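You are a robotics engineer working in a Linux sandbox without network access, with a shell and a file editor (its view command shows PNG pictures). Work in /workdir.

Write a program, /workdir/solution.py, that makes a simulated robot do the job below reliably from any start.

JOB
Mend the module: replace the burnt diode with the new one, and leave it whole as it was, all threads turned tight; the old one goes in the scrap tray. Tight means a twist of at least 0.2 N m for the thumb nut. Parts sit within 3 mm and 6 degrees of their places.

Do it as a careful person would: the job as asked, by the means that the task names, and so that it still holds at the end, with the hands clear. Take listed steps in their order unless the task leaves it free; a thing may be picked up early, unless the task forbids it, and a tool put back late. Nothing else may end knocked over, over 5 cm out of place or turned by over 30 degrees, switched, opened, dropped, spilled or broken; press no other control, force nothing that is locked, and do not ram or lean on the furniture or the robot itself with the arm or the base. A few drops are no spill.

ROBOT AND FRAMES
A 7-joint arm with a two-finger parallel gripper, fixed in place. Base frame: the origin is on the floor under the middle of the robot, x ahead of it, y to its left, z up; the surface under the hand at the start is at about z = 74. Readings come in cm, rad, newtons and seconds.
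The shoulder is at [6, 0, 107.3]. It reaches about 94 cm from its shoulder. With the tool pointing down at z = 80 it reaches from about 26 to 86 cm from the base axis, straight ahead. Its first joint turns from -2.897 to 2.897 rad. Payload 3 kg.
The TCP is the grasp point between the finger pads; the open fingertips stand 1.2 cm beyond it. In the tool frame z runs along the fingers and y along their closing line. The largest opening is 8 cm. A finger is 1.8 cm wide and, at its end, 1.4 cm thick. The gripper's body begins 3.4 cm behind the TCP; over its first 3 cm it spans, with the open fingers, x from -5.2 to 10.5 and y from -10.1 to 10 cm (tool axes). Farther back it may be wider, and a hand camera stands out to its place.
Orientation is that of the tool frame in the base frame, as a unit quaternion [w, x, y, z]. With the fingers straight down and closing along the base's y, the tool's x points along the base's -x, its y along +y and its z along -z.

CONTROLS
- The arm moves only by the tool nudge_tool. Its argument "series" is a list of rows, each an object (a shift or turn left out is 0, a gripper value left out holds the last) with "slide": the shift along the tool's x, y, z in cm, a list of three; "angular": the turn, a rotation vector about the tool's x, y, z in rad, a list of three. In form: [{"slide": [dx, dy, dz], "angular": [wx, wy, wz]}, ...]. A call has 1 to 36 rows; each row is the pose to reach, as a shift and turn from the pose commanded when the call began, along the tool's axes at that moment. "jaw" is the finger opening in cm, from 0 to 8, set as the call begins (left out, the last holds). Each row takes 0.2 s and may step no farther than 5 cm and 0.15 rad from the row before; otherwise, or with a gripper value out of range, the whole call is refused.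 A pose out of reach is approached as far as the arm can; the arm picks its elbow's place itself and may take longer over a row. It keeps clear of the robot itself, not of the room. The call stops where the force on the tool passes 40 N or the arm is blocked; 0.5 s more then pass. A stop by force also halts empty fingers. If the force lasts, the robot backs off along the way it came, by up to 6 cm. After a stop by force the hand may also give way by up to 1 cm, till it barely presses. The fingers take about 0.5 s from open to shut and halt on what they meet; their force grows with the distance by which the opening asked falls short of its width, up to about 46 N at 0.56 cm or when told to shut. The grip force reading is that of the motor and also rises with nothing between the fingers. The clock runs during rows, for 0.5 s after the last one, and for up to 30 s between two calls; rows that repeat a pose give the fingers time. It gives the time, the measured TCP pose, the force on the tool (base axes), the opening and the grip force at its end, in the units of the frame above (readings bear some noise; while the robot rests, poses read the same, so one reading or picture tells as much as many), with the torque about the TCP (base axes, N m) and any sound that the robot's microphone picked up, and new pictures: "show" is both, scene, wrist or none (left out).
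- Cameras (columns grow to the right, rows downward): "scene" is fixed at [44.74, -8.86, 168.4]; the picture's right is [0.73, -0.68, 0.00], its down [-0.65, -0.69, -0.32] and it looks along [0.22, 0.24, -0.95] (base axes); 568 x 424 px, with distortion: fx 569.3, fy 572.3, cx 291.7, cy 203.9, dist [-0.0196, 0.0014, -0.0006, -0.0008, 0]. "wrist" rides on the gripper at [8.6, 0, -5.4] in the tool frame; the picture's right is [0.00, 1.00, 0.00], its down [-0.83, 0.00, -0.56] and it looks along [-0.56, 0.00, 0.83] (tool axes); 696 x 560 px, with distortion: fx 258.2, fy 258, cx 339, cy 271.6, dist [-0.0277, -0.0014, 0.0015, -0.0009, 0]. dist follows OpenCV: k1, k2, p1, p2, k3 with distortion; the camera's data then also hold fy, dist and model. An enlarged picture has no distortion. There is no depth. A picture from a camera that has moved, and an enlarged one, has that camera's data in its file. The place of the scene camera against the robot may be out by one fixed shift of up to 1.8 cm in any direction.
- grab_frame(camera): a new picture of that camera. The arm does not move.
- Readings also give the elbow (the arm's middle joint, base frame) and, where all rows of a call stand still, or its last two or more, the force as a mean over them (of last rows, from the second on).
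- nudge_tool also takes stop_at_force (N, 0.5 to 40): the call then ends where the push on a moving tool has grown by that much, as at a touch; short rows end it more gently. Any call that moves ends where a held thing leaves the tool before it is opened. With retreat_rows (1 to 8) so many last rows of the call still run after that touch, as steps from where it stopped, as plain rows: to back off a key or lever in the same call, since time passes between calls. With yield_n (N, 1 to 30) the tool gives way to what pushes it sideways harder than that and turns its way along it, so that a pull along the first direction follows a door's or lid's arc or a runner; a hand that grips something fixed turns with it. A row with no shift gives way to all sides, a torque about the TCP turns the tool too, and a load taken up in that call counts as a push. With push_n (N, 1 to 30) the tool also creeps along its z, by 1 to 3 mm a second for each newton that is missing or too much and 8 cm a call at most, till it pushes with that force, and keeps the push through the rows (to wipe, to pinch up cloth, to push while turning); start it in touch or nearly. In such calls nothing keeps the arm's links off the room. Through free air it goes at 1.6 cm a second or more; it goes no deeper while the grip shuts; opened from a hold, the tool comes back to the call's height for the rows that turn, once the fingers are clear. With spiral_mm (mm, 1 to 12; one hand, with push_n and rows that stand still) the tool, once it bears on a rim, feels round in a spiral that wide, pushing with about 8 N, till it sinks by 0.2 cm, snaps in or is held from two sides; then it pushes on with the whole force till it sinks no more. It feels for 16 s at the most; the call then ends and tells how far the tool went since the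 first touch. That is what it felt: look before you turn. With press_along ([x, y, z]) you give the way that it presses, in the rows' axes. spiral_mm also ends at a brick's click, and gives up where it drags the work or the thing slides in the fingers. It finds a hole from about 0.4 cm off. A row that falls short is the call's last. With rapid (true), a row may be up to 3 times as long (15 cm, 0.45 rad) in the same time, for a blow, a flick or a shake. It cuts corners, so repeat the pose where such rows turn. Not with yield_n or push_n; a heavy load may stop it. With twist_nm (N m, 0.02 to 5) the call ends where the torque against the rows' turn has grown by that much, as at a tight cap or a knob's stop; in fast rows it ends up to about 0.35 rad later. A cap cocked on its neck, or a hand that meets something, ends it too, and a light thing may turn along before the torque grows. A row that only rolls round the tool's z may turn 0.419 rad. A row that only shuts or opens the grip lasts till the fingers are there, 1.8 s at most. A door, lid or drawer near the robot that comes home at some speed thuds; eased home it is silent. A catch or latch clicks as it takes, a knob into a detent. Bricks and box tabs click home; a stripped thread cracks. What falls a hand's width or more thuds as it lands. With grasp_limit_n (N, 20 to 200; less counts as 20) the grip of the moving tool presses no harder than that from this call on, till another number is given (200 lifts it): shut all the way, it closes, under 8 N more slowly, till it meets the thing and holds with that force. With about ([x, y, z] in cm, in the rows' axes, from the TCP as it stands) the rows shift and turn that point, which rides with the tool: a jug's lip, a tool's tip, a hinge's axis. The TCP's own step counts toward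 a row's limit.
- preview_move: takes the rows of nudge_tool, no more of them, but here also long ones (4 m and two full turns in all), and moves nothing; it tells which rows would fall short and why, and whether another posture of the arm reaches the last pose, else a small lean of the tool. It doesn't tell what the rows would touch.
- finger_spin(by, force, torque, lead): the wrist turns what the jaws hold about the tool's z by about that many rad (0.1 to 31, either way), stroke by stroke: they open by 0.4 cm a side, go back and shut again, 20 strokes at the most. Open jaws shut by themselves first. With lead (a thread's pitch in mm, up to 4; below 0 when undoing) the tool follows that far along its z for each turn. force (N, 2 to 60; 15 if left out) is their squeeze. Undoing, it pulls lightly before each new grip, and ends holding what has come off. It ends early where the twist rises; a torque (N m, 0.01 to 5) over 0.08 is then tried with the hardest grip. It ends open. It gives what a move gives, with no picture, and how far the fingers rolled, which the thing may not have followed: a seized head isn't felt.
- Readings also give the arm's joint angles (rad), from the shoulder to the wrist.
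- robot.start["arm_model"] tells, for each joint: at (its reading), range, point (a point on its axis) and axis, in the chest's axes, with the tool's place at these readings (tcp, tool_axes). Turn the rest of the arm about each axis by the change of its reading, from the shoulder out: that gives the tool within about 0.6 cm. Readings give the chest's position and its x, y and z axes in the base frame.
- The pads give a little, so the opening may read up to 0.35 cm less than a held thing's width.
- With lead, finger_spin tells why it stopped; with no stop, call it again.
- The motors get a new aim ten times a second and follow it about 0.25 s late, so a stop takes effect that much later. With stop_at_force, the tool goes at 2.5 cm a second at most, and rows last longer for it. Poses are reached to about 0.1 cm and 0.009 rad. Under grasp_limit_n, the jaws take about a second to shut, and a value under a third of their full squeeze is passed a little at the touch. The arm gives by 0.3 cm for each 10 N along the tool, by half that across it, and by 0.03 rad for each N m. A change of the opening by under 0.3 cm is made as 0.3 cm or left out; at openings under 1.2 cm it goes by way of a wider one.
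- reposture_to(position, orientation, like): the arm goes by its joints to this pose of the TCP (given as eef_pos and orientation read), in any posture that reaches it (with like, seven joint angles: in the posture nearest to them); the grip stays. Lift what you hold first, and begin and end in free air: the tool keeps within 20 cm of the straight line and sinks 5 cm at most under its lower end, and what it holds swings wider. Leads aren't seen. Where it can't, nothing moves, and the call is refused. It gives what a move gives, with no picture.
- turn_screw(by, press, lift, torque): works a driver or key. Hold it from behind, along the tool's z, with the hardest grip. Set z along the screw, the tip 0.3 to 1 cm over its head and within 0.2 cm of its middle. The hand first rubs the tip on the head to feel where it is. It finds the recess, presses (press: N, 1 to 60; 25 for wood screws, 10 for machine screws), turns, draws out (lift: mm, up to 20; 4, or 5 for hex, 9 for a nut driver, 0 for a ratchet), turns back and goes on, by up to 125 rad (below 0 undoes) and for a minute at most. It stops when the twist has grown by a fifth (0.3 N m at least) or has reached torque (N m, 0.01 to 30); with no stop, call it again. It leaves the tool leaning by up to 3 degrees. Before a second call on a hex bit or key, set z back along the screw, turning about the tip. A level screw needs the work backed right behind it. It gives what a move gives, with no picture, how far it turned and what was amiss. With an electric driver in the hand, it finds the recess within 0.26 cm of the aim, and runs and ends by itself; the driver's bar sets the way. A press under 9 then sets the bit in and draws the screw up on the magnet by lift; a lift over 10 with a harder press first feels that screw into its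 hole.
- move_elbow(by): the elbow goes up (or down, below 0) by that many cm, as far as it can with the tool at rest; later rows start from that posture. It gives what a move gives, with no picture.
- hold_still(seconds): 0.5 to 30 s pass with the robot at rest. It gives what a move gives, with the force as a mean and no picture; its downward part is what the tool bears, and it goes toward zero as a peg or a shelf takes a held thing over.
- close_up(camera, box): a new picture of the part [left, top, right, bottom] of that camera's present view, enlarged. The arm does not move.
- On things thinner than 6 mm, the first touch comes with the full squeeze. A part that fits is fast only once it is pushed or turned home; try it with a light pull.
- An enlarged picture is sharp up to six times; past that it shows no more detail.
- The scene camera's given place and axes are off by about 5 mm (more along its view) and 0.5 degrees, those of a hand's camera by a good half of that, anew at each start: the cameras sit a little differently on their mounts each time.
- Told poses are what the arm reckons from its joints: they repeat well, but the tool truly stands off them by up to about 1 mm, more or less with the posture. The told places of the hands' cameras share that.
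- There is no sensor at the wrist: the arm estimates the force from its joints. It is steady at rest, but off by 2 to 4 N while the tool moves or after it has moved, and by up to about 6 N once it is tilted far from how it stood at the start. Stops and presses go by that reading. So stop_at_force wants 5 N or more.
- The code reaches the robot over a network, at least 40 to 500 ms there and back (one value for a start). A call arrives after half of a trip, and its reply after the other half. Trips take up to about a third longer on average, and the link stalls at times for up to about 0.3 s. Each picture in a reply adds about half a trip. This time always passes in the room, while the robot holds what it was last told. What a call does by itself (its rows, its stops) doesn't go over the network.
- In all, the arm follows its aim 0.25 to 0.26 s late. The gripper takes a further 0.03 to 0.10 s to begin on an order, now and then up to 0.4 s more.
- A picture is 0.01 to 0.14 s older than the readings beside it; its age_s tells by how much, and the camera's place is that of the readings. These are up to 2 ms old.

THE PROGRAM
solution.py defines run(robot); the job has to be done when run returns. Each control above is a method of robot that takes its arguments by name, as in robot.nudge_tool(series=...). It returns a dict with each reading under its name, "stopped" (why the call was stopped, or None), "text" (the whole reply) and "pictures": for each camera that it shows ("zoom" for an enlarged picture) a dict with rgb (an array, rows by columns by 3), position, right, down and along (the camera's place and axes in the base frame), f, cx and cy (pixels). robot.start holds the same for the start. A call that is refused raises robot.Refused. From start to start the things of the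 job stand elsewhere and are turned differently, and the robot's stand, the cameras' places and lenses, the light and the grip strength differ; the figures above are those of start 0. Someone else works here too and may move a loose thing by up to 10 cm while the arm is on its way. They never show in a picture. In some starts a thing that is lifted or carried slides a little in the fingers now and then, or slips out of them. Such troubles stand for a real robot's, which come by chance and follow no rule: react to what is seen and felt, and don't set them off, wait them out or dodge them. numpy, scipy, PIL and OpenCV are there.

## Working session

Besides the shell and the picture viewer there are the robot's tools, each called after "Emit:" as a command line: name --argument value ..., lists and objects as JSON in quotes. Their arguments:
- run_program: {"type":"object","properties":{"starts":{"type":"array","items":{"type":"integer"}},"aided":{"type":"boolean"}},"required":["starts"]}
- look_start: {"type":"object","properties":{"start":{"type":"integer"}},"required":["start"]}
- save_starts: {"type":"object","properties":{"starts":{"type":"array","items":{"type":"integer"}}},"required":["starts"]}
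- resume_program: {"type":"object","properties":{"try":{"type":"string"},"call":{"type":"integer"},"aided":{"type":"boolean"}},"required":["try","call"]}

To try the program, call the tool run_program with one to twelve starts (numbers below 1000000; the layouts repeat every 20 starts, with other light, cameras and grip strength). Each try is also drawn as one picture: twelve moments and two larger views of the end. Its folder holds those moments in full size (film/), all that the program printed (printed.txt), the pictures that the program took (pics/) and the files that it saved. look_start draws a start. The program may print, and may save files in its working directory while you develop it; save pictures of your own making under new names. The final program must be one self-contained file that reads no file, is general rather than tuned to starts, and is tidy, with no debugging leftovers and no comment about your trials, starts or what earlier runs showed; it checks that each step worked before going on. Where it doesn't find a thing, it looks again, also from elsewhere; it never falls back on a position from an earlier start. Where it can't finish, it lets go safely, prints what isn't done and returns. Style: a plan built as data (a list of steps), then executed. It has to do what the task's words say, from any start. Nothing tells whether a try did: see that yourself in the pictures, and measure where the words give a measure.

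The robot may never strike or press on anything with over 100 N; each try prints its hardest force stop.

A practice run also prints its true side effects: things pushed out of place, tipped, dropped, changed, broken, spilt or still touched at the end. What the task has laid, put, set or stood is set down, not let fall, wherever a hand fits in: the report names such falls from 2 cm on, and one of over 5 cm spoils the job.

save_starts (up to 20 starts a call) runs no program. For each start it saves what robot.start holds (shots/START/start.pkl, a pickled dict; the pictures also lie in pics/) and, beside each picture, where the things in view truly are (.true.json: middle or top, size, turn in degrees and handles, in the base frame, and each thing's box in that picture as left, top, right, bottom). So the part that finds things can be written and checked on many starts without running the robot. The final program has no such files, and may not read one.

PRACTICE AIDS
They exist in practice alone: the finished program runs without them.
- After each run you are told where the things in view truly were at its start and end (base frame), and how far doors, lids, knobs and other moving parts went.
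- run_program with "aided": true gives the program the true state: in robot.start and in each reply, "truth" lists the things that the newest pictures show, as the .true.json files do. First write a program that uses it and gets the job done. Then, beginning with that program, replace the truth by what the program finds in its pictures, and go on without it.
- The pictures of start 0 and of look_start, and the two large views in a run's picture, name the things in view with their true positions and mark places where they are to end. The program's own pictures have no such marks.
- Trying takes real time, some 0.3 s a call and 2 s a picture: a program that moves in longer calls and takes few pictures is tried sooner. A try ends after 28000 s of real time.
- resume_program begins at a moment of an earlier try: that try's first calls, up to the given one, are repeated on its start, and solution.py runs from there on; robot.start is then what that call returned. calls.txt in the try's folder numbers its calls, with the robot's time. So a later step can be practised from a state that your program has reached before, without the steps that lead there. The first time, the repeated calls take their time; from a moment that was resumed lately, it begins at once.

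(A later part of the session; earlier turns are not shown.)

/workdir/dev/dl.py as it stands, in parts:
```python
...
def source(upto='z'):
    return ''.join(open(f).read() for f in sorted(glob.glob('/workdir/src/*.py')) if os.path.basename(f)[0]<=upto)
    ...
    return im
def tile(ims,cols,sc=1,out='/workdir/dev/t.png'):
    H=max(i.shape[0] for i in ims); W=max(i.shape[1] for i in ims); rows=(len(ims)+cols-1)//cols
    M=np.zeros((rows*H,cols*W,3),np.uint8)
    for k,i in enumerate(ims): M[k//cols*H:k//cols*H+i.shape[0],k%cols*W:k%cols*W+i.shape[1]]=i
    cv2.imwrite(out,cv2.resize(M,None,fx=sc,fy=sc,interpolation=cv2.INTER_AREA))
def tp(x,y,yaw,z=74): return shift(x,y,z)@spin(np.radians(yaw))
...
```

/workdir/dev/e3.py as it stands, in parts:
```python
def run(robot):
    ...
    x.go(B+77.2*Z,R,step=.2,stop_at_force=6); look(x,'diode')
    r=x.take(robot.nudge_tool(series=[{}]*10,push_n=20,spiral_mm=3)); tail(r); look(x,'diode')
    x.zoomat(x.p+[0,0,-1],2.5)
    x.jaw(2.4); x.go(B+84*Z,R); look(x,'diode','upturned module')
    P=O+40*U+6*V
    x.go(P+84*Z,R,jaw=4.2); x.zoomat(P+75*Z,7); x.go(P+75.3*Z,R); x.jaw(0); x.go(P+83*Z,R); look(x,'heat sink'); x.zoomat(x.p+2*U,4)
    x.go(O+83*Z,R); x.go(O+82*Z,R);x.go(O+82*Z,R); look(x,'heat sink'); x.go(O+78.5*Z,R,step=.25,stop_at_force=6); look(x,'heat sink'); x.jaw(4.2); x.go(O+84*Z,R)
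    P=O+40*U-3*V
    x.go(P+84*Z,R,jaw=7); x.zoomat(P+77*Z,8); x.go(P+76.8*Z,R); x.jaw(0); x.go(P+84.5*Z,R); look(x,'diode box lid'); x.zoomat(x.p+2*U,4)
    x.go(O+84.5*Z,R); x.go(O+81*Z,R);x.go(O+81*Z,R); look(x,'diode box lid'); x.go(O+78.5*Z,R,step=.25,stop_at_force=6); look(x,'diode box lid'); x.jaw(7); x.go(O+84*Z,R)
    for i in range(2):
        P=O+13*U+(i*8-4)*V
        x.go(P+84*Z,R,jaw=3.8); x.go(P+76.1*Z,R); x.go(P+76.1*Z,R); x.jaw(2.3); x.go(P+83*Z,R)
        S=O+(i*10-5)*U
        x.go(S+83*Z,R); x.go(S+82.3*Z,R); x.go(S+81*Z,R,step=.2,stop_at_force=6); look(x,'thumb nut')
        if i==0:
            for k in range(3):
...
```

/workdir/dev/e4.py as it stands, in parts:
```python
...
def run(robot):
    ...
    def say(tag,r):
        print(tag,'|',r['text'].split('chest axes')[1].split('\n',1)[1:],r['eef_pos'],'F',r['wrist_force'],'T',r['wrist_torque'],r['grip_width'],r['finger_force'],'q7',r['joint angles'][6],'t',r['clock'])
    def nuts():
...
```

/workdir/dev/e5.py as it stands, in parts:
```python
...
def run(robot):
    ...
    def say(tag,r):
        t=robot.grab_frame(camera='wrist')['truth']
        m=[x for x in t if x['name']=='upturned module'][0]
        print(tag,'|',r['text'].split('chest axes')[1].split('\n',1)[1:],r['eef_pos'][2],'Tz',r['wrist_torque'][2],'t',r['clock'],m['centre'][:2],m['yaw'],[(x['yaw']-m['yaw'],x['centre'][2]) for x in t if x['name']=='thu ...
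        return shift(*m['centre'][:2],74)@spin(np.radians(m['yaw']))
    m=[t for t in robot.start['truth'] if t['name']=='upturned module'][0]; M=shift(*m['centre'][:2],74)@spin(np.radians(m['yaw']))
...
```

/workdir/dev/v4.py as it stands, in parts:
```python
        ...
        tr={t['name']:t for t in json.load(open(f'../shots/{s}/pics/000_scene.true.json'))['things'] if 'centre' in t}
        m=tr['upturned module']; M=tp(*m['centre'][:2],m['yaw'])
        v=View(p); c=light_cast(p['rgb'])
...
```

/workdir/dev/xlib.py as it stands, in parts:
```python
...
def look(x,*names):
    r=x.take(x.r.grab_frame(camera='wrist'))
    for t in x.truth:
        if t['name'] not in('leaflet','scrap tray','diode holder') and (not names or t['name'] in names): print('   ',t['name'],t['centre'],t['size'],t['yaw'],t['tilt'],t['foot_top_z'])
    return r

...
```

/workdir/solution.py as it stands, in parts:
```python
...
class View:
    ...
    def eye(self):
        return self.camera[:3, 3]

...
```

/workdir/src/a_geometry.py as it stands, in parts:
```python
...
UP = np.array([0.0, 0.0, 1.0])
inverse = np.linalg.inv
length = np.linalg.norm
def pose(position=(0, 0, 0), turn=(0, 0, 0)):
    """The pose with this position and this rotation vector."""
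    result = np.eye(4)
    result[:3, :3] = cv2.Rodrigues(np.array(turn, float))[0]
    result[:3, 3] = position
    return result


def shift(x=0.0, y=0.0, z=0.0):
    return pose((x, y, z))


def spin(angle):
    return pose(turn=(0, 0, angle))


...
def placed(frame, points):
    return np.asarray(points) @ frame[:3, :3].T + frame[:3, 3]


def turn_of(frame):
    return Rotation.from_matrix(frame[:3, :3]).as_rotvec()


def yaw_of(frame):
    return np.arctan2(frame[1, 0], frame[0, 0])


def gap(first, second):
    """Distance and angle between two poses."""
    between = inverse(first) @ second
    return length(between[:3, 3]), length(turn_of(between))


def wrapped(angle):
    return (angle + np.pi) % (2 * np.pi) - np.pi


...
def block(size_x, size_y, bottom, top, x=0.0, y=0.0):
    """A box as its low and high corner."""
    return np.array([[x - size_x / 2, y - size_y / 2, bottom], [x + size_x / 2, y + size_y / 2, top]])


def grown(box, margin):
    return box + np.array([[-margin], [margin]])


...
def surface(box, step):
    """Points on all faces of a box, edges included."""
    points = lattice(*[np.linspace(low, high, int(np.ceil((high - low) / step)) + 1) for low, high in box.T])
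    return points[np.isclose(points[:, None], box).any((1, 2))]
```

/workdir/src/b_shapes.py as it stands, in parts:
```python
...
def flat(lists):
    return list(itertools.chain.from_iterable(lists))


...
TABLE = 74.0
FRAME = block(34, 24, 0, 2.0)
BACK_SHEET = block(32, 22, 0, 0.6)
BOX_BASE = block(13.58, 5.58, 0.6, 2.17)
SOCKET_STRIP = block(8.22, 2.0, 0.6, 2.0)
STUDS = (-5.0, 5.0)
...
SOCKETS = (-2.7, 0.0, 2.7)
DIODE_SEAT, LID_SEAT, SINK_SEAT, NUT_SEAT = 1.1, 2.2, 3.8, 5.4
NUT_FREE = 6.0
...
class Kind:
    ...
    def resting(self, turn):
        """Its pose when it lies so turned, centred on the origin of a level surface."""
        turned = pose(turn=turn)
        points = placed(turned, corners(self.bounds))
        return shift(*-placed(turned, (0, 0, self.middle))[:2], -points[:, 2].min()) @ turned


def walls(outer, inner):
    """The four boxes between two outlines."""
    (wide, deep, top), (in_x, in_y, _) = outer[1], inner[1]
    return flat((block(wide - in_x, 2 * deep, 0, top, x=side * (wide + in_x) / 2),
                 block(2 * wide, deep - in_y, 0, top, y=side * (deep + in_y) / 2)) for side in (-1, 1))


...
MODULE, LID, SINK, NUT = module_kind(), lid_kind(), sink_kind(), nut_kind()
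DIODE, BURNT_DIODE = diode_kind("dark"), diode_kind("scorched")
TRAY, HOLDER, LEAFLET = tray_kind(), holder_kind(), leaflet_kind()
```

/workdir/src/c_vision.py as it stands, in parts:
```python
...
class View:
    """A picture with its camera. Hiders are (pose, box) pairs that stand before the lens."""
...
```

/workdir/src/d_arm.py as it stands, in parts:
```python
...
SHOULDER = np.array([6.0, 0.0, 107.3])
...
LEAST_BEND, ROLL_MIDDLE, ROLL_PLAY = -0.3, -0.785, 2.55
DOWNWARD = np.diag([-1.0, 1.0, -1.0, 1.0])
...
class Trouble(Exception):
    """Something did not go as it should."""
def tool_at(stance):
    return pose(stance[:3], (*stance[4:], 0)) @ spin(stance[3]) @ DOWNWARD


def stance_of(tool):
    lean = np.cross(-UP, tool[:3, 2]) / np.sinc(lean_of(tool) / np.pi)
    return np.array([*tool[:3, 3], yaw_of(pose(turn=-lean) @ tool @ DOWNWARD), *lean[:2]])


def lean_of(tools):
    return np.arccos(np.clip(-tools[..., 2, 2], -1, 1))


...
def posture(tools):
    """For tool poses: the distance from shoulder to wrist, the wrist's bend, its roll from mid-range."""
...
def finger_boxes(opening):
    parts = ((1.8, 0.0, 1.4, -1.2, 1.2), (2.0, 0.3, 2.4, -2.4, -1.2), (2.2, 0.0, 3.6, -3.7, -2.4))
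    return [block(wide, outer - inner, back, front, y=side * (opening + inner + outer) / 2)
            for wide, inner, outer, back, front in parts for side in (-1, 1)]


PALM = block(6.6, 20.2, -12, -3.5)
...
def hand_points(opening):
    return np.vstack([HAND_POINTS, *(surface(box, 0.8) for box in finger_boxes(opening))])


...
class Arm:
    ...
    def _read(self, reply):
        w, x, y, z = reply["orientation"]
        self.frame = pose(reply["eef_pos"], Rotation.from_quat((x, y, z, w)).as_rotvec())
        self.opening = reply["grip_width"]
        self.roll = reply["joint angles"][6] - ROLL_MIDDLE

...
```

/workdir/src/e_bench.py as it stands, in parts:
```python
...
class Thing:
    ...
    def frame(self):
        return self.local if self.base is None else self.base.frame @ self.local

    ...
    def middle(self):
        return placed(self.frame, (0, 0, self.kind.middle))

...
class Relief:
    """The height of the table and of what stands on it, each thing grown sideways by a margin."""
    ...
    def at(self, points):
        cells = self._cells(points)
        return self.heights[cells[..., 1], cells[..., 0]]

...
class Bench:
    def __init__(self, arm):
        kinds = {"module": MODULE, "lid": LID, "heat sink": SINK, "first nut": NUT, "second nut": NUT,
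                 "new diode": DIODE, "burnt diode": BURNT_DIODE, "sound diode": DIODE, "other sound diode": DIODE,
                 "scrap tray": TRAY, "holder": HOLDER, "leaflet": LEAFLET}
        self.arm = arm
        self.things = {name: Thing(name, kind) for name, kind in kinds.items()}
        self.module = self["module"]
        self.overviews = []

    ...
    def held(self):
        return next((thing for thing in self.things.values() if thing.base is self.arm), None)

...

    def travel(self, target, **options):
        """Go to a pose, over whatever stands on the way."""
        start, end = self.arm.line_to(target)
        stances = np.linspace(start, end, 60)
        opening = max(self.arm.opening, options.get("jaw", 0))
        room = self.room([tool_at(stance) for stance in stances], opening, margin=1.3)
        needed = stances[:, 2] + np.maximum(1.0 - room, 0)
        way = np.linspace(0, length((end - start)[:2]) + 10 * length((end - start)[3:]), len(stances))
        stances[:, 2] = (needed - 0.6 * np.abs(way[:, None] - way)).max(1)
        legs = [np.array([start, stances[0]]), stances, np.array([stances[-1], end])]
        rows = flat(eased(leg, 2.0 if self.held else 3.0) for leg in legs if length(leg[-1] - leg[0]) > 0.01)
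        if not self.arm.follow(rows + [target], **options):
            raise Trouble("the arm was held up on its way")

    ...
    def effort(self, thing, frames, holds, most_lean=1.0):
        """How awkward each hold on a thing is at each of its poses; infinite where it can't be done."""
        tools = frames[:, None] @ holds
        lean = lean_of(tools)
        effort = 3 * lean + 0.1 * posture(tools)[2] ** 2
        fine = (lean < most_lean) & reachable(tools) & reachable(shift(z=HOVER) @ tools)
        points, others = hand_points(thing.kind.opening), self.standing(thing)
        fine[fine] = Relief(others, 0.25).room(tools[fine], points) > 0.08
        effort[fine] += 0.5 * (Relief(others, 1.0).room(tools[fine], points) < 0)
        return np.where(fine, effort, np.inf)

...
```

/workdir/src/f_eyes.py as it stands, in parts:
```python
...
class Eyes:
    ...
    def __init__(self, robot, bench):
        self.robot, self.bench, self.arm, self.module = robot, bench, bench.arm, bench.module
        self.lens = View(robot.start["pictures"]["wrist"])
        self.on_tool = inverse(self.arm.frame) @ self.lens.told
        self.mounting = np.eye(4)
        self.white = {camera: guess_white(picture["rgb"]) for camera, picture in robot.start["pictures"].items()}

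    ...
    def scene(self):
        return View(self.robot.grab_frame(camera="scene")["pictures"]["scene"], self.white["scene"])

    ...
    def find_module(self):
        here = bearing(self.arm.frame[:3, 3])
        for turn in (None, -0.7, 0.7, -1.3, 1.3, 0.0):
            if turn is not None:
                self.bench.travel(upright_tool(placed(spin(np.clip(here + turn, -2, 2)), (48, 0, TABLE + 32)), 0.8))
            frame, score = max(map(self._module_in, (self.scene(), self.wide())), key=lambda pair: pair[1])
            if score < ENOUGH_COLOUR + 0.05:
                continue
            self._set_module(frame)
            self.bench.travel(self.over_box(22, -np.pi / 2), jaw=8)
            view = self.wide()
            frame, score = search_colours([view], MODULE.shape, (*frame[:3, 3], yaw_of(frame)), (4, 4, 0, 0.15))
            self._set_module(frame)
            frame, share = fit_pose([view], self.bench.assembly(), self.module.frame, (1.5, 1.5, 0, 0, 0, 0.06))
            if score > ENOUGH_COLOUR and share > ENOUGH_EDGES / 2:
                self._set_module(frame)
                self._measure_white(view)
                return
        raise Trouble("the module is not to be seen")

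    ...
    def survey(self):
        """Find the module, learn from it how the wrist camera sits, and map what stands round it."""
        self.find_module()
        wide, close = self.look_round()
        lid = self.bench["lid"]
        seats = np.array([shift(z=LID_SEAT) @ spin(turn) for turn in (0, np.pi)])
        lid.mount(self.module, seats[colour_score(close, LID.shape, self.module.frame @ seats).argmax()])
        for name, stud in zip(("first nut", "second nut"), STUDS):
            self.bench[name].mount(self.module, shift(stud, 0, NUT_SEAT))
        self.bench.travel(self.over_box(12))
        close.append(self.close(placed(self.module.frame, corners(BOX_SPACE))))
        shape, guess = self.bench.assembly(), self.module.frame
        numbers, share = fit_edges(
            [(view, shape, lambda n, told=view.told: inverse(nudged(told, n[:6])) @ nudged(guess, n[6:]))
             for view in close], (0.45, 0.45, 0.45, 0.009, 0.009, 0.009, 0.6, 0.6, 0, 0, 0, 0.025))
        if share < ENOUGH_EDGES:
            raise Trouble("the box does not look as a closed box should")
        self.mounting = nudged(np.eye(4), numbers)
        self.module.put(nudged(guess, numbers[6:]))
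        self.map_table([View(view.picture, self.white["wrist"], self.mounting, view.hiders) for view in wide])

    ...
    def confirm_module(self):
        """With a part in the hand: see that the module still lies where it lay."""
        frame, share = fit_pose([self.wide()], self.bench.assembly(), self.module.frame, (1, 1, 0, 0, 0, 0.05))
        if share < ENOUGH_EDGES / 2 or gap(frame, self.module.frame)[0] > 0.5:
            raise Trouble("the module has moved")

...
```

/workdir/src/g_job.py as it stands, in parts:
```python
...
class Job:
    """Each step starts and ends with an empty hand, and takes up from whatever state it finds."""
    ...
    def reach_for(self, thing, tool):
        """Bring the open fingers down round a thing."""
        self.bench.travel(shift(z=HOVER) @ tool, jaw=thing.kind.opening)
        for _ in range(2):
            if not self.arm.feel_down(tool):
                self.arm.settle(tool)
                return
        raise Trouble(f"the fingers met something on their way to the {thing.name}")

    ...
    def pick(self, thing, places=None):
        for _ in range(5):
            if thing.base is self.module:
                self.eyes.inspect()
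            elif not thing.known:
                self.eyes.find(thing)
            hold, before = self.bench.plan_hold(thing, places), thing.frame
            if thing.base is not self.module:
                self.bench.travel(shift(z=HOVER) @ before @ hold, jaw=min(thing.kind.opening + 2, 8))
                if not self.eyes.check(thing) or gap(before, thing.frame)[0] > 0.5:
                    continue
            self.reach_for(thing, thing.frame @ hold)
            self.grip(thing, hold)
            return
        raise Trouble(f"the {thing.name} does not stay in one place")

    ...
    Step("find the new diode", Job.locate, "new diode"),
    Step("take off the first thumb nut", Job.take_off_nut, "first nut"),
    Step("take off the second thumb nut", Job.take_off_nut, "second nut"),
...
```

```bash
cd /workdir && python - <<'E'
def sub(path, old, new, n=1):
    s=open(path).read(); assert s.count(old)>=1 and (n==0 or s.count(old)==n),(path,old,s.count(old)); open(path,'w').write(s.replace(old,new))
e='src/e_bench.py'; f='src/f_eyes.py'; g='src/g_job.py'
sub(e,'''    def travel(self, target, **options):
        """Go to a pose, over whatever stands on the way."""
''','''    def travel(self, target, opening=8.0):
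        """Go to a pose, over whatever stands on the way. An empty hand is opened so far meanwhile."""
        jaw = {} if self.held else {"jaw": opening}
''')
sub(e,'''        opening = max(self.arm.opening, options.get("jaw", 0))
        room = self.room([tool_at(stance) for stance in stances], opening, margin=1.3)''',
'''        room = self.room([tool_at(stance) for stance in stances], max([self.arm.opening, *jaw.values()]), margin=1.3)''')
sub(e,"rows + [target], **options)","rows + [target], **jaw)")
sub(f,", jaw=8)",")",0)
sub(g,"jaw=thing.kind.opening)","thing.kind.opening)")
sub(g,", jaw=min(thing.kind.opening + 2, 8))",", min(thing.kind.opening + 2, 8))")
sub(f,'''            raise Trouble("the module has moved")''','''            self.find_module()
            raise Trouble("the module has moved")''')
E
cat > dev/wrap.py <<'E'


# ======================= development wrapper =======================
import sys as _sys, time as _time, pickle as _pickle, traceback as _tb
np.set_printoptions(precision=2, suppress=True, linewidth=220)
_LOG=[]; _S=dict(clock=0,truth={},pics=0,calls=[],short=[],job=None,n=0)
def log(*a): _LOG.append(f"[{_S['clock']:6.1f} #{_S['n']}] "+' '.join(str(x) for x in a))
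def print(*a):
    log('>>>>',*a)
    if str(a[0]).startswith(('  trouble','Not done','The module','CRASH','END')): _S['short'].append(f"{_S['clock']:.0f}s {_S.get('step','')}: "+' '.join(map(str,a)))
    else: _S['step']=str(a[0])[:28]
def _who(k=2):
    f=_sys._getframe(k); out=[]
    while f and len(out)<3:
        if f.f_code.co_name[0]!='<': out.append(f.f_code.co_name)
        f=f.f_back
    return '<'.join(out)
def _six(T): return np.r_[T[:3,3],np.degrees(turn_of(T))]
_fp=fit_pose
def fit_pose(views,shape,guess,spread,hiders=(),pivot=None):
    t=_time.process_time(); T,s=_fp(views,shape,guess,spread,hiders,pivot)
    P=shift(*guess[:3,3]) if pivot is None else pivot
    log('fit',_who(),'pic',[getattr(v,'no',None) for v in views],f'share {s:.2f} change',_six(inverse(P)@T@inverse(guess)@P),f'{_time.process_time()-t:.1f}s'); return T,s
_sc=search_colours
def search_colours(views,shape,place,spread,lying=np.eye(4),trials=1000):
    T,s=_sc(views,shape,place,spread,lying,trials)
    if s>0.3: log('   colours',_who(),[getattr(v,'no',None) for v in views],f'{s:.2f}',_six(T))
    return T,s
_vi=View.__init__
def _vinit(self,picture,*a,**k): _vi(self,picture,*a,**k); self.no=picture.get('no')
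View.__init__=_vinit
_NAMES={'module':'upturned module','lid':'diode box lid','first nut':'thumb nut','second nut':'thumb nut','new diode':'diode','holder':'diode holder'}
_put=Thing.put
def _tput(self,frame,base=None):
    _put(self,frame,base); c=placed(frame,(0,0,3.15) if self.name=='module' else self.kind.bounds.mean(0))
    ts=_S['truth'].get(_NAMES.get(self.name,self.name),[]); out=''
    if ts:
        t=min(ts,key=lambda t:length(c-t['centre'])); out=f"err {c-t['centre']} yaw {np.degrees(wrapped(yaw_of(frame)-np.radians(t['yaw']))):.1f} tilt {t['tilt']}"
    log('  put',self.name,_who(),'hand' if base is not None else '',_six(frame),out)
Thing.put=_tput
class _Rec:
    def __init__(s,r):
        s.r=r; s.Refused=r.Refused; s.start=r.start; s.note('start',{},r.start)
    def note(s,name,kw,rep):
        _S['clock']=rep.get('clock',_S['clock'])
        for cam,p in rep.get('pictures',{}).items(): p['no']=_S['pics']; _S['pics']+=1
        if rep.get('truth'):
            _S['truth']={}
            for t in rep['truth']:
                if 'centre' in t: _S['truth'].setdefault(t['name'],[]).append(t)
        _S['calls'].append((name,kw,{**rep,'pictures':{c:{k:v for k,v in p.items() if k!='rgb'} for c,p in rep.get('pictures',{}).items()}}))
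        if name not in('start','grab_frame','close_up'):
            extra=rep['text'].split('chest axes')[-1].split('\n',1)[1:]
            extra=[l for l in ''.join(extra).split('\n') if l and not l.startswith('stops so far')]
            log('    ',name[:6],_who(4),len(kw.get('series',[])),{k:v for k,v in kw.items() if k!='series'},np.array(rep['eef_pos']),'F',rep['wrist_force'],'w',rep['grip_width'],rep['finger_force'],'q7',rep['joint angles'][6],*[e[:110] for e in extra])
    def __getattr__(s,name):
        def call(**kw):
            _S['n']+=1
            if _S['n']>1500: raise SystemError('too many calls')
            rep=getattr(s.r,name)(**kw); s.note(name,kw,rep); return rep
        return call
_ji=Job.__init__
def _jinit(self,robot): _ji(self,robot); _S['job']=self
Job.__init__=_jinit
_run=run
def run(robot,folder='.'):
    try: _run(_Rec(robot))
    except Exception: print('CRASH',_tb.format_exc()[-900:])
    finally:
        j=_S['job']
        if j: log('mounting',_six(j.eyes.mounting),j.eyes.white)
        print('END',f'cpu {_time.process_time():.0f}s')
        open(folder+'/log.txt','w').write('\n'.join(_LOG)+'\n'); _pickle.dump(_S['calls'],open(folder+'/calls.pkl','wb'))
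        _sys.stdout.write('\n'.join(_S['short'])[-1300:]+'\n')
E
cat > dev/fake.py <<'E'
"""crude offline stand-in: python fake.py seed [fault=step:kind ...]"""
import sys, os
sys.path.insert(0,'/workdir/dev')
from dl import *
G={}; exec(compile(source()+open('/workdir/dev/wrap.py').read(),'sol','exec'),G)
def boxf(b,col):
    out=[]
    for ax in range(3):
        for sd in (0,1):
            a,c=(ax+1)%3,(ax+2)%3; q=np.zeros((4,3)); q[:,ax]=b[sd,ax]; q[:,a]=b[[0,1,1,0],a]; q[:,c]=b[[0,0,1,1],c]
            out.append((q if sd else q[::-1],col))
    return out
def disc(r,z,col,x=0,y=0,n=20,up=True):
    a=np.arange(n)*2*np.pi/n; q=np.c_[x+r*np.cos(a),y+r*np.sin(a),np.full(n,z)]; return [(q if up else q[::-1],col)]
def cyl(r,z0,z1,col,x=0,y=0,n=12):
    t=disc(r,z1,col,x,y,n)[0][0]; b=t*[1,1,0]+[0,0,z0]
    return [(t,col),(b[::-1],col)]+[(np.array([b[i],b[(i+1)%n],t[(i+1)%n],t[i]]),col) for i in range(n)]
DK,GO,PA,TA,ME=(42,42,42),(170,125,35),(180,180,175),(130,100,72),(130,133,136)
def dio(col): return boxf(block(1.4,1.2,.9,2.7,-.2),col)+boxf(block(.4,1.2,.9,2.7,.7),(135,135,135))+cyl(.15,0,.9,(190,150,90),-.45,n=8)+cyl(.15,0,.9,(190,150,90),.45,n=8)
MESH={'module':boxf(BACK_SHEET,PA)+flat(boxf(w,(140,142,145)) for w in walls(FRAME,BACK_SHEET))+boxf(block(13.58,5.58,.6,1.0),(25,25,25))+flat(boxf(w,DK) for w in walls(BOX_BASE,block(13,5,0,1)))+boxf(SOCKET_STRIP,(65,68,70))+flat(cyl(.3,3.8,6.15,ME,x)+cyl(.2,6.15,6.3,(170,170,170),x)+cyl(.6,1,3.8,DK,x) for x in STUDS),
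 'lid':boxf(LID.bounds,DK)+[(np.array([(-2,-1.64,3.205),(2,-1.64,3.205),(0,1.78,3.205)]),(190,150,20))]+flat(disc(.38,3.205,(90,70,50),x) for x in STUDS),
 'heat sink':flat(boxf(b,ME) for b in SINK.shape.boxes)+flat(disc(.38,.305,(80,60,40),x) for x in STUDS),
 'nut':cyl(1.32,0,1.5,GO,n=24)+disc(.32,1.505,(70,40,10))+disc(.32,-.005,(70,40,10),up=False),
 'diode':dio(DK),'burnt diode':dio((85,48,32)),
 'scrap tray':flat(boxf(b,(190,150,20)) for b in TRAY.solids),'holder':boxf(HOLDER.bounds,(60,100,170)),
 'leaflet':[(np.array([(-21,0,0),(21,0,0),(21,14,26),(-21,14,26.)]),PA)],
 'table':boxf(block(130,62,-2,0,x=18,y=14),TA)}
KIND={'module':MODULE,'lid':LID,'heat sink':SINK,'nut':NUT,'diode':DIODE,'burnt diode':BURNT_DIODE,'scrap tray':TRAY,'holder':HOLDER,'leaflet':LEAFLET}
def render(cam,f,cx,cy,size,items):
    W,H=size; im=np.zeros((H,W,3),np.float32)+(50,60,85); zb=np.full((H,W),1e9,np.float32); B=inverse(cam)
    for T,mesh in items:
        L=B@T
        for q,col in mesh:
            p=q@L[:3,:3].T+L[:3,3]; n=np.cross(p[1]-p[0],p[2]-p[1]); n/=length(n); d=n@p[0]
            if d>=0 or p[:,2].max()<1: continue
            if p[:,2].min()<1:
                o=[]
                for a,b in zip(p,np.roll(p,-1,0)):
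                    if a[2]>=1: o.append(a)
                    if (a[2]>=1)!=(b[2]>=1): o.append(a+(b-a)*(1-a[2])/(b[2]-a[2]))
                p=np.array(o)
            px=p[:,:2]/p[:,2:]*f+(cx,cy); x0,y0=np.clip(px.min(0)-1,0,size).astype(int); x1,y1=np.clip(px.max(0)+2,0,size).astype(int)
            if x1<=x0 or y1<=y0: continue
            X,Y=np.meshgrid(np.arange(x0,x1,dtype=np.float32),np.arange(y0,y1,dtype=np.float32),sparse=True); m=np.ones((y1-y0,x1-x0),bool)
            for a,b in zip(px,np.roll(px,-1,0)): m&=(b[0]-a[0])*(Y-a[1])-(b[1]-a[1])*(X-a[0])<=0
            z=d/(n[0]*(X-cx)/f+n[1]*(Y-cy)/f+n[2]+1e-12); m&=z<zb[y0:y1,x0:x1]; zb[y0:y1,x0:x1][m]=z[m]
            wn=cam[:3,:3]@n; im[y0:y1,x0:x1][m]=np.array(col)*(0.68+0.32*wn[2]+0.1*wn[0]+0.05*wn[1])
    return np.clip(cv2.GaussianBlur(im,(0,0),.7)+np.random.normal(0,1.2,(H,W,1)),0,255).astype(np.uint8)
class Fake:
    class Refused(Exception): pass
    def __init__(s,seed,faults=()):
        r=s.rng=np.random.default_rng(seed); s.faults=list(faults); s.clock=0; s.notes=[]; s.pics=[]
        d=pickle.load(open(f'/workdir/shots/{seed%20}/start.pkl','rb')); s.scene=d['pictures']['scene']
        tr={t['name']:t for t in json.load(open(f'/workdir/shots/{seed%20}/pics/000_scene.true.json'))['things'] if 'centre' in t}
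        m=tr['upturned module']; M=tp(*m['centre'][:2],m['yaw']); di=tr['diode']; s.T={}
        def add(n,k,T): s.T[n]=Thing(n,KIND[k],None,T,True); s.T[n].mesh=MESH[k]
        add('module','module',M); s.table=M
        s.way=spin(np.pi*r.integers(2)); s.slot=r.integers(3)
        s.seats={'lid':shift(z=LID_SEAT),'heat sink':shift(z=SINK_SEAT)}
        for n,T in s.seats.items(): add(n,n,M@T)
        for i,x in enumerate(STUDS): add(f'nut{i}','nut',M@shift(x,0,NUT_SEAT))
        for i,x in enumerate(SOCKETS): add('burnt' if i==s.slot else f'd{i}','burnt diode' if i==s.slot else 'diode',M@shift(x,0,DIODE_SEAT)@s.way)
        add('new','diode',tp(*di['centre'][:2],di['yaw'] if seed<20 else r.uniform(0,360)))
        add('scrap tray','scrap tray',M@shift(27,r.uniform(-3,8)))
        for _ in range(50):
            add('holder','holder',M@shift(-23,r.uniform(-1,10)))
            if length(s.T['holder'].middle-s.T['new'].middle)>7: break
        for _ in range(200):
            add('leaflet','leaflet',M@shift(r.uniform(-12,15),r.uniform(21,30))@spin(r.uniform(-.2,.2)))
            p=placed(inverse(s.T['leaflet'].frame),s.T['new'].middle)
            if p[1]<-7 or p[0]<-28: break
        s.tool=s.cmd=pose(d['eef_pos'])@DOWNWARD; s.w=8; s.held=None; s.thread={'nut0':0.,'nut1':0.}
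        s.on=np.eye(4); s.on[:3,:3]=Rotation.from_matrix(np.array([[0,1,0],[-.829,0,-.559],[-.559,0,.829]]).T).as_matrix(); s.on[:3,3]=(8.6,0,-5.4)
        s.mount=pose(r.normal(0,.15,3),r.normal(0,.003,3)); s.smount=pose(r.normal(0,.7,3),r.normal(0,.005,3))
        s.start=s.reply(); s.start['pictures']={c:s.shot(c) for c in('scene','wrist')}
    def shot(s,c,box=None):
        items=[(t.frame,t.mesh) for t in s.T.values()]+[(s.table,MESH['table']),(s.tool,flat(boxf(b,(35,35,35) if i<2 else (140,150,155)) for i,b in enumerate(finger_boxes(s.w)))+boxf(grown(PALM,-.15),(150,150,155)))]
        if c=='scene': told=View(s.scene).told; f,cx,cy,size,mt=s.scene['f'],s.scene['cx'],s.scene['cy'],(568,424),s.smount
        else: told=s.tool@s.on; f,cx,cy,size,mt=258,339,271.6,(696,560),s.mount
        if box: k=696/(box[2]-box[0]); f,cx,cy=f*k,(cx-box[0])*k,(cy-box[1])*k
        p=dict(rgb=render(told@mt,f,cx,cy,size,items),position=told[:3,3],right=told[:3,0],down=told[:3,1],along=told[:3,2],f=f,cx=cx,cy=cy); s.pics.append(p['rgb']); return p
    def truth(s):
        nm=lambda n,t:{'module':'upturned module','lid':'diode box lid','burnt':'burnt diode','holder':'diode holder'}.get(n,'thumb nut' if t.kind is NUT else 'diode' if t.kind is DIODE else n)
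        return [dict(name=nm(n,t),centre=placed(t.frame,(0,0,3.15) if n=='module' else t.kind.bounds.mean(0)),yaw=np.degrees(yaw_of(t.frame)),tilt=round(np.degrees(np.arccos(np.clip(t.frame[2,2],-1,1))))) for n,t in s.T.items()]
    def reply(s,stopped=None,text=''):
        q=Rotation.from_matrix(s.tool[:3,:3]).as_quat(); s.clock+=.8
        return {'eef_pos':s.tool[:3,3].round(2).tolist(),'orientation':[q[3],*q[:3]],'grip_width':round(s.w,2),'finger_force':0,'wrist_force':[],'joint angles':[0]*6+[round(posture(s.tool)[2]+ROLL_MIDDLE,2)],'stopped':stopped,'text':'chest axes\n'+text+(stopped or ''),'clock':s.clock,'pictures':{}}
    def grab_frame(s,camera): return {'pictures':{camera:s.shot(camera)},'truth':s.truth()}
    def close_up(s,camera,box):
        assert 0<=box[0]<box[2]<=696 and 0<=box[1]<box[3]<=560,box
        return {'pictures':{'zoom':s.shot(camera,box)},'truth':s.truth()}
    def note(s,*a):
        m=f"{s.clock:.0f}s "+' '.join(map(str,a))
        if not s.notes or s.notes[-1].split(' ',1)[1]!=m.split(' ',1)[1]: s.notes.append(m); G['log']('!!!!',*a)
    def others(s,t): return [o for o in s.T.values() if o is not t]
    def gap_below(s,t,pushed=False):
        L=inverse(s.T['module'].frame)@t.frame; z=L[2,3]
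        if L[2,2]>.99:
            if t.name in s.seats and max(min(length(placed(L,(x,0,0))[:2]-(u,0)) for u in STUDS) for x in STUDS)<.18: return z-s.seats[t.name][2,3]
            if t.kind is NUT and min(length(L[:2,3]-(u,0)) for u in STUDS)<.14: return z-NUT_FREE
            if t.name in('new','burnt') and length(L[:2,3]-(SOCKETS[s.slot],0))<.3 and abs(L[1,0])<.1: return z-(DIODE_SEAT if pushed or z<1.9 else 2.0)
        pts=surface(grown(t.kind.bounds,-.001),.5)
        return Relief(s.others(t),-0.1).room(t.frame[None],pts)[0]
    def drop(s,t,wild=False):
        if wild:
            rest=t.kind.rests[s.rng.integers(len(t.kind.rests))]
            for _ in range(100):
                t.local=shift(*t.middle[:2]+s.rng.normal(0,1,2),90)@spin(yaw_of(t.frame)+s.rng.normal(0,.15 if len(t.kind.rests)==1 else 2))@t.kind.resting(rest)
                lv=Relief(s.others(t),1.0).at(placed(t.frame,surface(t.kind.bounds,.7)))
                if np.ptp(lv)<.01: break
        elif t.frame[2,2]>.85: t.local=shift(*t.frame[:3,3]+UP*.01)@spin(yaw_of(t.frame))
        g=s.gap_below(t); t.local=shift(z=-g)@t.local
        if g>.8: s.note('fell',t.name,round(g,1),G['_six'](t.frame))
    def jaw(s,w):
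        if s.held and w>s.w:
            t=s.held; s.held=None
            if t.name not in s.thread: s.drop(t)
        if not s.held and w<s.w:
            for t in s.T.values():
                L=inverse(s.tool)@t.frame; c=placed(L,(0,0,t.kind.middle))
                if t.kind.grips and abs(c[0])<1.1 and abs(c[1])<s.w/2 and -.6<c[2]<1.5:
                    a,wd=max(t.kind.grips,key=lambda g:abs((L@spin(g[0]))[1,0]))
                    if w>=wd: continue
                    if t.name not in s.thread and t.name not in('burnt',):
                        ax=(L@spin(a))[:3,0]; ax=ax*np.sign(ax[1]); L=shift(c[0],0,c[2])@pose(turn=np.cross(ax,(0,1,0)))@shift(*-c)@L; t.local=s.tool@L
                    s.held,s.L,s.w=t,L,wd-.07; s.lifted=0; return
        if not s.held: s.w=w
    def step(s,T,guard):
        st,bend,roll=posture(T)
        if st>71.9 or abs(roll)>2.9 or bend<-.6: s.note('short',st,bend,roll); return 'short'
        old=s.tool; t=s.held; turn=wrapped(stance_of(T)[3]-stance_of(old)[3]) 
        if t and t.name not in s.thread and t.kind is NUT and turn<-.01 and abs(s.gap_below(t))<.12 and abs(t.frame[2,3]-80)<.15: s.thread[t.name]=40.; s.snap(t)
        if t and t.name in s.thread:
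            s.thread[t.name]=max(0,s.thread[t.name]+turn); s.snap(t); s.tool=T
            if length((placed(T,(0,0,.8))-t.middle)[:2])>.4: s.note('dragging nut')
            return
        s.tool=T
        if t:
            t.local=T@s.L; g=s.gap_below(t)
            if g<-.05 and T[2,3]<old[2,3]-1e-4 and (guard or g<-.25):
                s.tool=shift(z=-g)@T; t.local=s.tool@s.L
                if not guard: s.note('rammed with',t.name,round(g,2))
                return 'stopped: force'
            s.lifted+=length(T[:3,3]-old[:3,3])
            for f in s.faults:
                if f[1]==t.name and f[0] in('slip','slide') and s.lifted>float(f[2]):
                    s.faults.remove(f); s.note('FAULT',f)
                    if f[0]=='slip': s.held=None; s.w=0; s.drop(t,True); return 'stopped: the held thing left the tool'
                    s.L=shift(.3,0,.8+.3)@pose(turn=(0,float(f[3]),0))@shift(z=-.8)@s.L; t.local=T@s.L; break
        for f in s.faults:
            if f[0]=='move' and s.clock>float(f[2]) and length(s.T[f[1]].middle-T[:3,3])<float(f[3]):
                s.faults.remove(f); o=s.T[f[1]]; s.note('FAULT',f); keep=o.frame
                for _ in range(200):
                    D=shift(*s.rng.uniform(-7,7,2)); o.local=D@keep; pts=placed(o.frame,surface(o.kind.bounds,1))
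                    if f[1]=='module' or (Relief(s.others(o),1.5).at(pts).max()==TABLE and length((o.middle-SHOULDER)[:2])<86): break
                if f[1]=='module':
                    for x in s.others(o):
                        if (np.abs(placed(inverse(keep),x.middle)[:2])<(17,12)).all() and x is not s.held: x.local=D@x.local
                break
        near=[o for o in s.T.values() if o is not t and not (o.kind.grips and length(o.middle-T[:3,3])<1.2+o.kind.middle*0+4 and abs(placed(inverse(T),o.middle)[1])<.6 and abs(placed(inverse(T),o.middle)[0])<1.5+4*np.sin(lean_of(T)))]
        s.k=getattr(s,'k',0)+1
        if T[2,3]<100 and (guard or s.k%2):
            r=Relief(near,-0.1).room(T[None],hand_points(s.w))[0]
            if r<-.05:
                if not guard: s.note('hand collides',T[:3,3].round(0))
                else: s.tool=old; return 'stopped: force'
    def snap(s,t):
        M=s.T['module'].frame; u=min(STUDS,key=lambda u:length(placed(M,(u,0,6))-t.frame[:3,3])); t.local=M@shift(u,0,NUT_SEAT+min(s.thread[t.name],41)*.1/6.283)
    def nudge_tool(s,series,jaw=None,stop_at_force=None,push_n=None,**kw):
        if not 1<=len(series)<=36: raise s.Refused('rows')
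        P=[pose(r.get('slide',(0,0,0)),r.get('angular',(0,0,0))) for r in series]
        for a,b in zip([np.eye(4)]+P,P):
            d,an=gap(a,b); pure=length(turn_of(inverse(a)@b)[:2])<1e-6
            if d>5 or an>(.419 if pure and d<.05 else .15): raise s.Refused(f'step {d} {an}')
        if jaw is not None: assert 0<=jaw<=8; s.jaw(jaw)
        if push_n:
            if s.held: g=s.gap_below(s.held,push_n>15); s.tool=shift(z=-g)@s.tool; s.held.local=s.tool@s.L
            s.cmd=s.tool; return s.reply('stopped: sank')
        base=s.cmd
        for p in P:
            s.clock+=.2; why=s.step(base@p,stop_at_force)
            if why: s.cmd=s.tool; return s.reply(None if why=='short' else why)
        s.cmd=base@P[-1]; return s.reply()
    def finger_spin(s,by,**kw):
        s.jaw(0); t=s.held; s.clock+=20; text=''
        if t and t.name in s.thread:
            a=np.clip(s.thread[t.name]-by,0,42); s.tool=shift(z=(a-s.thread[t.name])*.1/6.283)@s.tool; s.thread[t.name]=a; s.snap(t); s.cmd=s.tool
            if a>=42: del s.thread[t.name]; s.L=inverse(s.tool)@t.frame; return s.reply(text='stopped: it has come off its thread and is still held')
            if a<=0: text='stopped: the twist at the wrist rose to the torque asked for'
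        s.jaw(3.9); return s.reply(text=text)
    def verdict(s):
        M=s.T['module'].frame; bad=[]
        for n,T in {**s.seats,'new':shift(SOCKETS[s.slot],0,DIODE_SEAT)@s.way}.items():
            d,a=gap(M@T,s.T[n].frame)
            if d>.3 or a>.1: bad.append((n,round(d,2),round(a,2)))
        if s.thread!={'nut0':0,'nut1':0}: bad.append(s.thread)
        if (np.abs(placed(inverse(s.T['scrap tray'].frame),s.T['burnt'].middle))>(5,4,3)).any(): bad.append('burnt')
        return bad or 'OK'
if __name__=='__main__':
    seed=int(sys.argv[1]); f=Fake(seed,[a.split(':') for a in sys.argv[2:]]); out=f'/workdir/dev/fk/{seed}'; os.makedirs(out,exist_ok=True)
    G['run'](f,out); print('seed',seed,f.verdict(),f.notes[:14]); pickle.dump([cv2.imencode('.jpg',p[...,::-1])[1] for p in f.pics],open(out+'/pics.pkl','wb'))
E
cd dev && time python fake.py 0; cut -c1-200 fk/0/log.txt | head -70
```

```text
734s screw the first thumb nut on: The module is mended.
737s screw the first thumb nut on: END cpu 26s
seed 0 OK []
[   0.8 #0] >>>> survey the table
[   0.8 #2]    colours _module_in<find_module<survey [2] 0.90 [ 63.51   8.19  74.     0.     0.   -84.1 ]
[   0.8 #2]    colours _module_in<find_module<survey [2] 0.91 [ 63.37   9.15  74.     0.     0.   -83.66]
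[   0.8 #2]    colours _module_in<find_module<survey [2] 0.91 [ 63.33   9.07  74.     0.     0.   -84.57]
[   0.8 #2]    colours _module_in<find_module<survey [3] 0.70 [ 63.05  12.03  74.     0.     0.   -83.57]
[   0.8 #2]    colours _module_in<find_module<survey [3] 0.70 [ 63.04  11.73  74.     0.     0.   -83.93]
[   0.8 #2]    colours _module_in<find_module<survey [3] 0.71 [ 63.    11.87  74.     0.     0.   -84.21]
[   0.8 #2]   put module _set_module<find_module<survey  [ 63.37   9.15  74.     0.     0.   -83.66] err [ 0.27 -0.85  0.  ] yaw 0.3 tilt 0
[   4.4 #3]      nudge_ _send<follow<travel 14 {'jaw': 8.0} [63.37  9.15 96.  ] F [] w 8.0 0 q7 0.05
[   4.4 #4]    colours find_module<survey<survey [4] 0.89 [ 62.91  10.31  74.     0.     0.   -83.87]
[   4.4 #4]   put module _set_module<find_module<survey  [ 62.91  10.31  74.     0.     0.   -83.87] err [-0.19  0.31  0.  ] yaw 0.1 tilt 0
[   4.4 #4] fit find_module<survey<survey pic [4] share 0.44 change [ 0.05 -0.54  0.    0.    0.    0.03] 0.1s
[   4.4 #4]   put module _set_module<find_module<survey  [ 62.96   9.77  74.     0.     0.   -83.84] err [-0.14 -0.23  0.  ] yaw 0.2 tilt 0
[   8.0 #5]      nudge_ _send<follow<travel 14 {'jaw': 8.0} [62.96  9.77 94.  ] F [] w 8.0 0 q7 1.51
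[  11.6 #8]      nudge_ _send<follow<travel 14 {'jaw': 8.0} [62.96  9.77 94.  ] F [] w 8.0 0 q7 -0.02
[  15.2 #11]      nudge_ _send<follow<travel 14 {'jaw': 8.0} [62.96  9.77 94.  ] F [] w 8.0 0 q7 -1.55
[  18.8 #14]      nudge_ _send<follow<travel 14 {'jaw': 8.0} [62.96  9.77 94.  ] F [] w 8.0 0 q7 -3.08
[  22.6 #17]      nudge_ _send<follow<travel 15 {'jaw': 8.0} [62.96  9.77 86.  ] F [] w 8.0 0 q7 -1.51
[  22.6 #18]   put module survey<survey<attempt  [ 63.1   10.    74.     0.     0.   -83.89] err [-0.  0.  0.] yaw 0.1 tilt 0
[  22.6 #18]    colours map_table<survey<survey [5, 7, 9, 11] 0.39 [ 89.85  24.34  74.     0.     0.   -74.79]
[  22.6 #18]   put leaflet map_table<survey<survey  [ 89.85  24.34  74.     0.     0.   -74.79] err [-0.19 -0.15  0.  ] yaw -0.2 tilt 0
[  22.6 #18]    colours spot_large<map_table<survey [5] 0.80 [ 66.06 -17.08  74.     0.     0.   -84.47]
[  22.6 #18]    colours spot_large<map_table<survey [7] 0.72 [ 65.51 -14.31  74.     0.     0.   -82.85]
[  22.6 #18]    colours spot_large<map_table<survey [11] 0.71 [ 66.06 -14.59  74.     0.     0.    93.45]
[  22.6 #18]   put scrap tray spot_large<map_table<survey  [ 66.06 -17.08  74.     0.     0.   -84.47] err [ 0.17 -0.23  0.  ] yaw -0.5 tilt 0
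[  22.6 #18]    colours spot_large<map_table<survey [7] 0.99 [ 60.18  32.89  74.     0.     0.   -83.97]
[  22.6 #18]    colours spot_large<map_table<survey [9] 0.94 [60.12 32.83 74.    0.    0.   95.92]
[  22.6 #18]    colours spot_large<map_table<survey [11] 1.00 [ 59.98  32.85  74.     0.     0.   -83.98]
[  22.6 #18]   put holder spot_large<map_table<survey  [ 59.98  32.85  74.     0.     0.   -83.98] err [-0.17  0.03  0.  ] yaw 0.0 tilt 0
[  22.6 #18] >>>> find the scrap tray
[  22.6 #18] >>>> find the new diode
[  26.4 #19]      nudge_ _send<follow<travel 15 {'jaw': 8.0} [70.75 41.76 92.  ] F [] w 8.0 0 q7 0.5
[  26.4 #21]    colours _recognise<find<locate [15] 0.99 [  70.56   41.13   74.     -0.     -0.   -131.78]
[  26.4 #21] fit _recognise<find<locate pic [15] share 0.99 change [-0.07 -0.03  0.    0.    0.   -2.91] 0.1s
[  26.4 #21]    colours _recognise<find<locate [15] 0.71 [  72.15   39.82   74.6    41.65 -100.95 -100.95]
[  26.4 #21] fit _recognise<find<locate pic [15] share 0.31 change [-0.27 -0.19  0.   -0.   -0.    0.82] 0.1s
[  26.4 #21]    colours _recognise<find<locate [15] 0.71 [  69.61   42.37   74.6   -41.65  100.95 -100.95]
[  26.4 #21] fit _recognise<find<locate pic [15] share 0.31 change [-0.27 -0.19  0.   -0.   -0.    0.82] 0.1s
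[  26.4 #21]    colours _recognise<find<locate [15] 0.55 [ 69.23  41.85  74.9   12.21  89.4  -12.21]
[  26.4 #21] fit _recognise<find<locate pic [15] share 0.22 change [ 0.11  0.07  0.    0.   -0.   -3.21] 0.1s
[  26.4 #21]    colours _recognise<find<locate [15] 0.99 [  70.89   41.14   76.7    71.25 -165.3    -0.  ]
[  26.4 #21] fit _recognise<find<locate pic [15] share 0.57 change [-0.09 -0.05  0.    0.    0.   -1.12] 0.1s
[  26.4 #22]    colours _recognise<find<locate [16] 0.89 [64.38 19.33 74.6   0.    0.   96.43]
[  26.4 #22] fit _recognise<find<locate pic [16] share 0.40 change [ 0.   -0.4   0.    0.    0.    0.22] 0.0s
[  26.4 #22]    colours _recognise<find<locate [16] 0.85 [62.49 17.6  75.2  65.79 74.46 74.46]
[  26.4 #22] fit _recognise<find<locate pic [16] share 0.47 change [ 0.   -0.51  0.    0.   -0.   -0.64] 0.1s
[  26.4 #22]    colours _recognise<find<locate [16] 0.85 [ 66.06  18.05  75.2  -65.79 -74.46  74.46]
[  26.4 #22] fit _recognise<find<locate pic [16] share 0.39 change [ 0.   -0.51  0.    0.   -0.   -0.64] 0.1s
[  26.4 #22]    colours _recognise<find<locate [16] 0.43 [62.62 16.64 75.5  -5.14 89.89  5.14]
[  26.4 #22] fit _recognise<find<locate pic [16] share 0.98 change [-0.02 -0.48  0.    0.    0.   -0.58] 0.0s
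[  26.4 #22]    colours _recognise<find<locate [16] 0.94 [ 64.55  18.49  77.3  118.69 135.32   0.  ]
[  26.4 #22] fit _recognise<find<locate pic [16] share 0.39 change [-0.05 -0.51  0.    0.    0.   -0.79] 0.0s
[  29.0 #23]      nudge_ _send<follow<travel 9 {'jaw': 8.0} [70.49 41.1  84.8 ] F [] w 8.0 0 q7 0.6
[  32.6 #25]      nudge_ _send<follow<travel 14 {'jaw': 8.0} [70.49 41.1  84.8 ] F [] w 8.0 0 q7 -0.9
[  32.6 #26]    colours _recognise<_identify<find [17, 18] 0.99 [  70.52   41.13   74.     -0.     -0.   -134.35]
[  32.6 #26] fit _recognise<_identify<find pic [17, 18] share 1.00 change [-0.03 -0.03  0.    0.    0.   -0.6 ] 0.1s
[  32.6 #26]    colours _recognise<_identify<find [17, 18] 0.36 [  72.47   39.82   74.6    41.89 -100.74 -100.74]
[  32.6 #26] fit _recognise<_identify<find pic [17, 18] share 0.17 change [ 0.48 -0.12  0.    0.    0.   -0.15] 0.1s
[  32.6 #26]    colours _recognise<_identify<find [17, 18] 0.36 [  69.92   42.36   74.6   -41.89  100.74 -100.74]
[  32.6 #26] fit _recognise<_identify<find pic [17, 18] share 0.18 change [ 0.48 -0.12  0.   -0.   -0.   -0.23] 0.1s
[  32.6 #26]    colours _recognise<_identify<find [17, 18] 0.40 [ 71.54  43.14  74.9   81.34  60.6  -81.34]
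[  32.6 #26] fit _recognise<_identify<find pic [17, 18] share 0.12 change [ 0.06  0.52  0.    0.   -0.    8.67] 0.1s
[  32.6 #26]    colours _recognise<_identify<find [17, 18] 0.62 [  70.89   41.2    76.7    74.51 -163.86   -0.  ]
[  32.6 #26] fit _recognise<_identify<find pic [17, 18] share 0.28 change [ 0.06 -0.08  0.    0.    0.   -0.37] 0.1s
[  32.6 #26]   put new diode _identify<find<locate  [  70.5    41.1    74.     -0.     -0.   -134.95] err [-0. -0.  0.] yaw 0.1 tilt 0
[  32.6 #26] >>>> take off the first thumb nut
[  36.2 #27]      nudge_ _send<follow<travel 14 {'jaw': 8.0} [63.1 10.  86. ] F [] w 8.0 0 q7 -1.5
[  36.2 #28] fit inspect<unscrew<take_off_nut pic [19] share 0.92 change [ 0. -0.  0.  0.  0.  0.] 0.1s
[  36.2 #28]   put module inspect<unscrew<take_off_nut  [ 63.1   10.    74.     0.     0.   -83.89] err [ 0. -0.  0.] yaw 0.1 tilt 0
[  41.4 #29]      nudge_ _send<follow<travel 22 {'jaw': 3.92} [62.58 14.89 84.97] F [] w 3.92 0 q7 1.47
real	0m18.715s
user	0m26.069s
sys	0m0.414s
```

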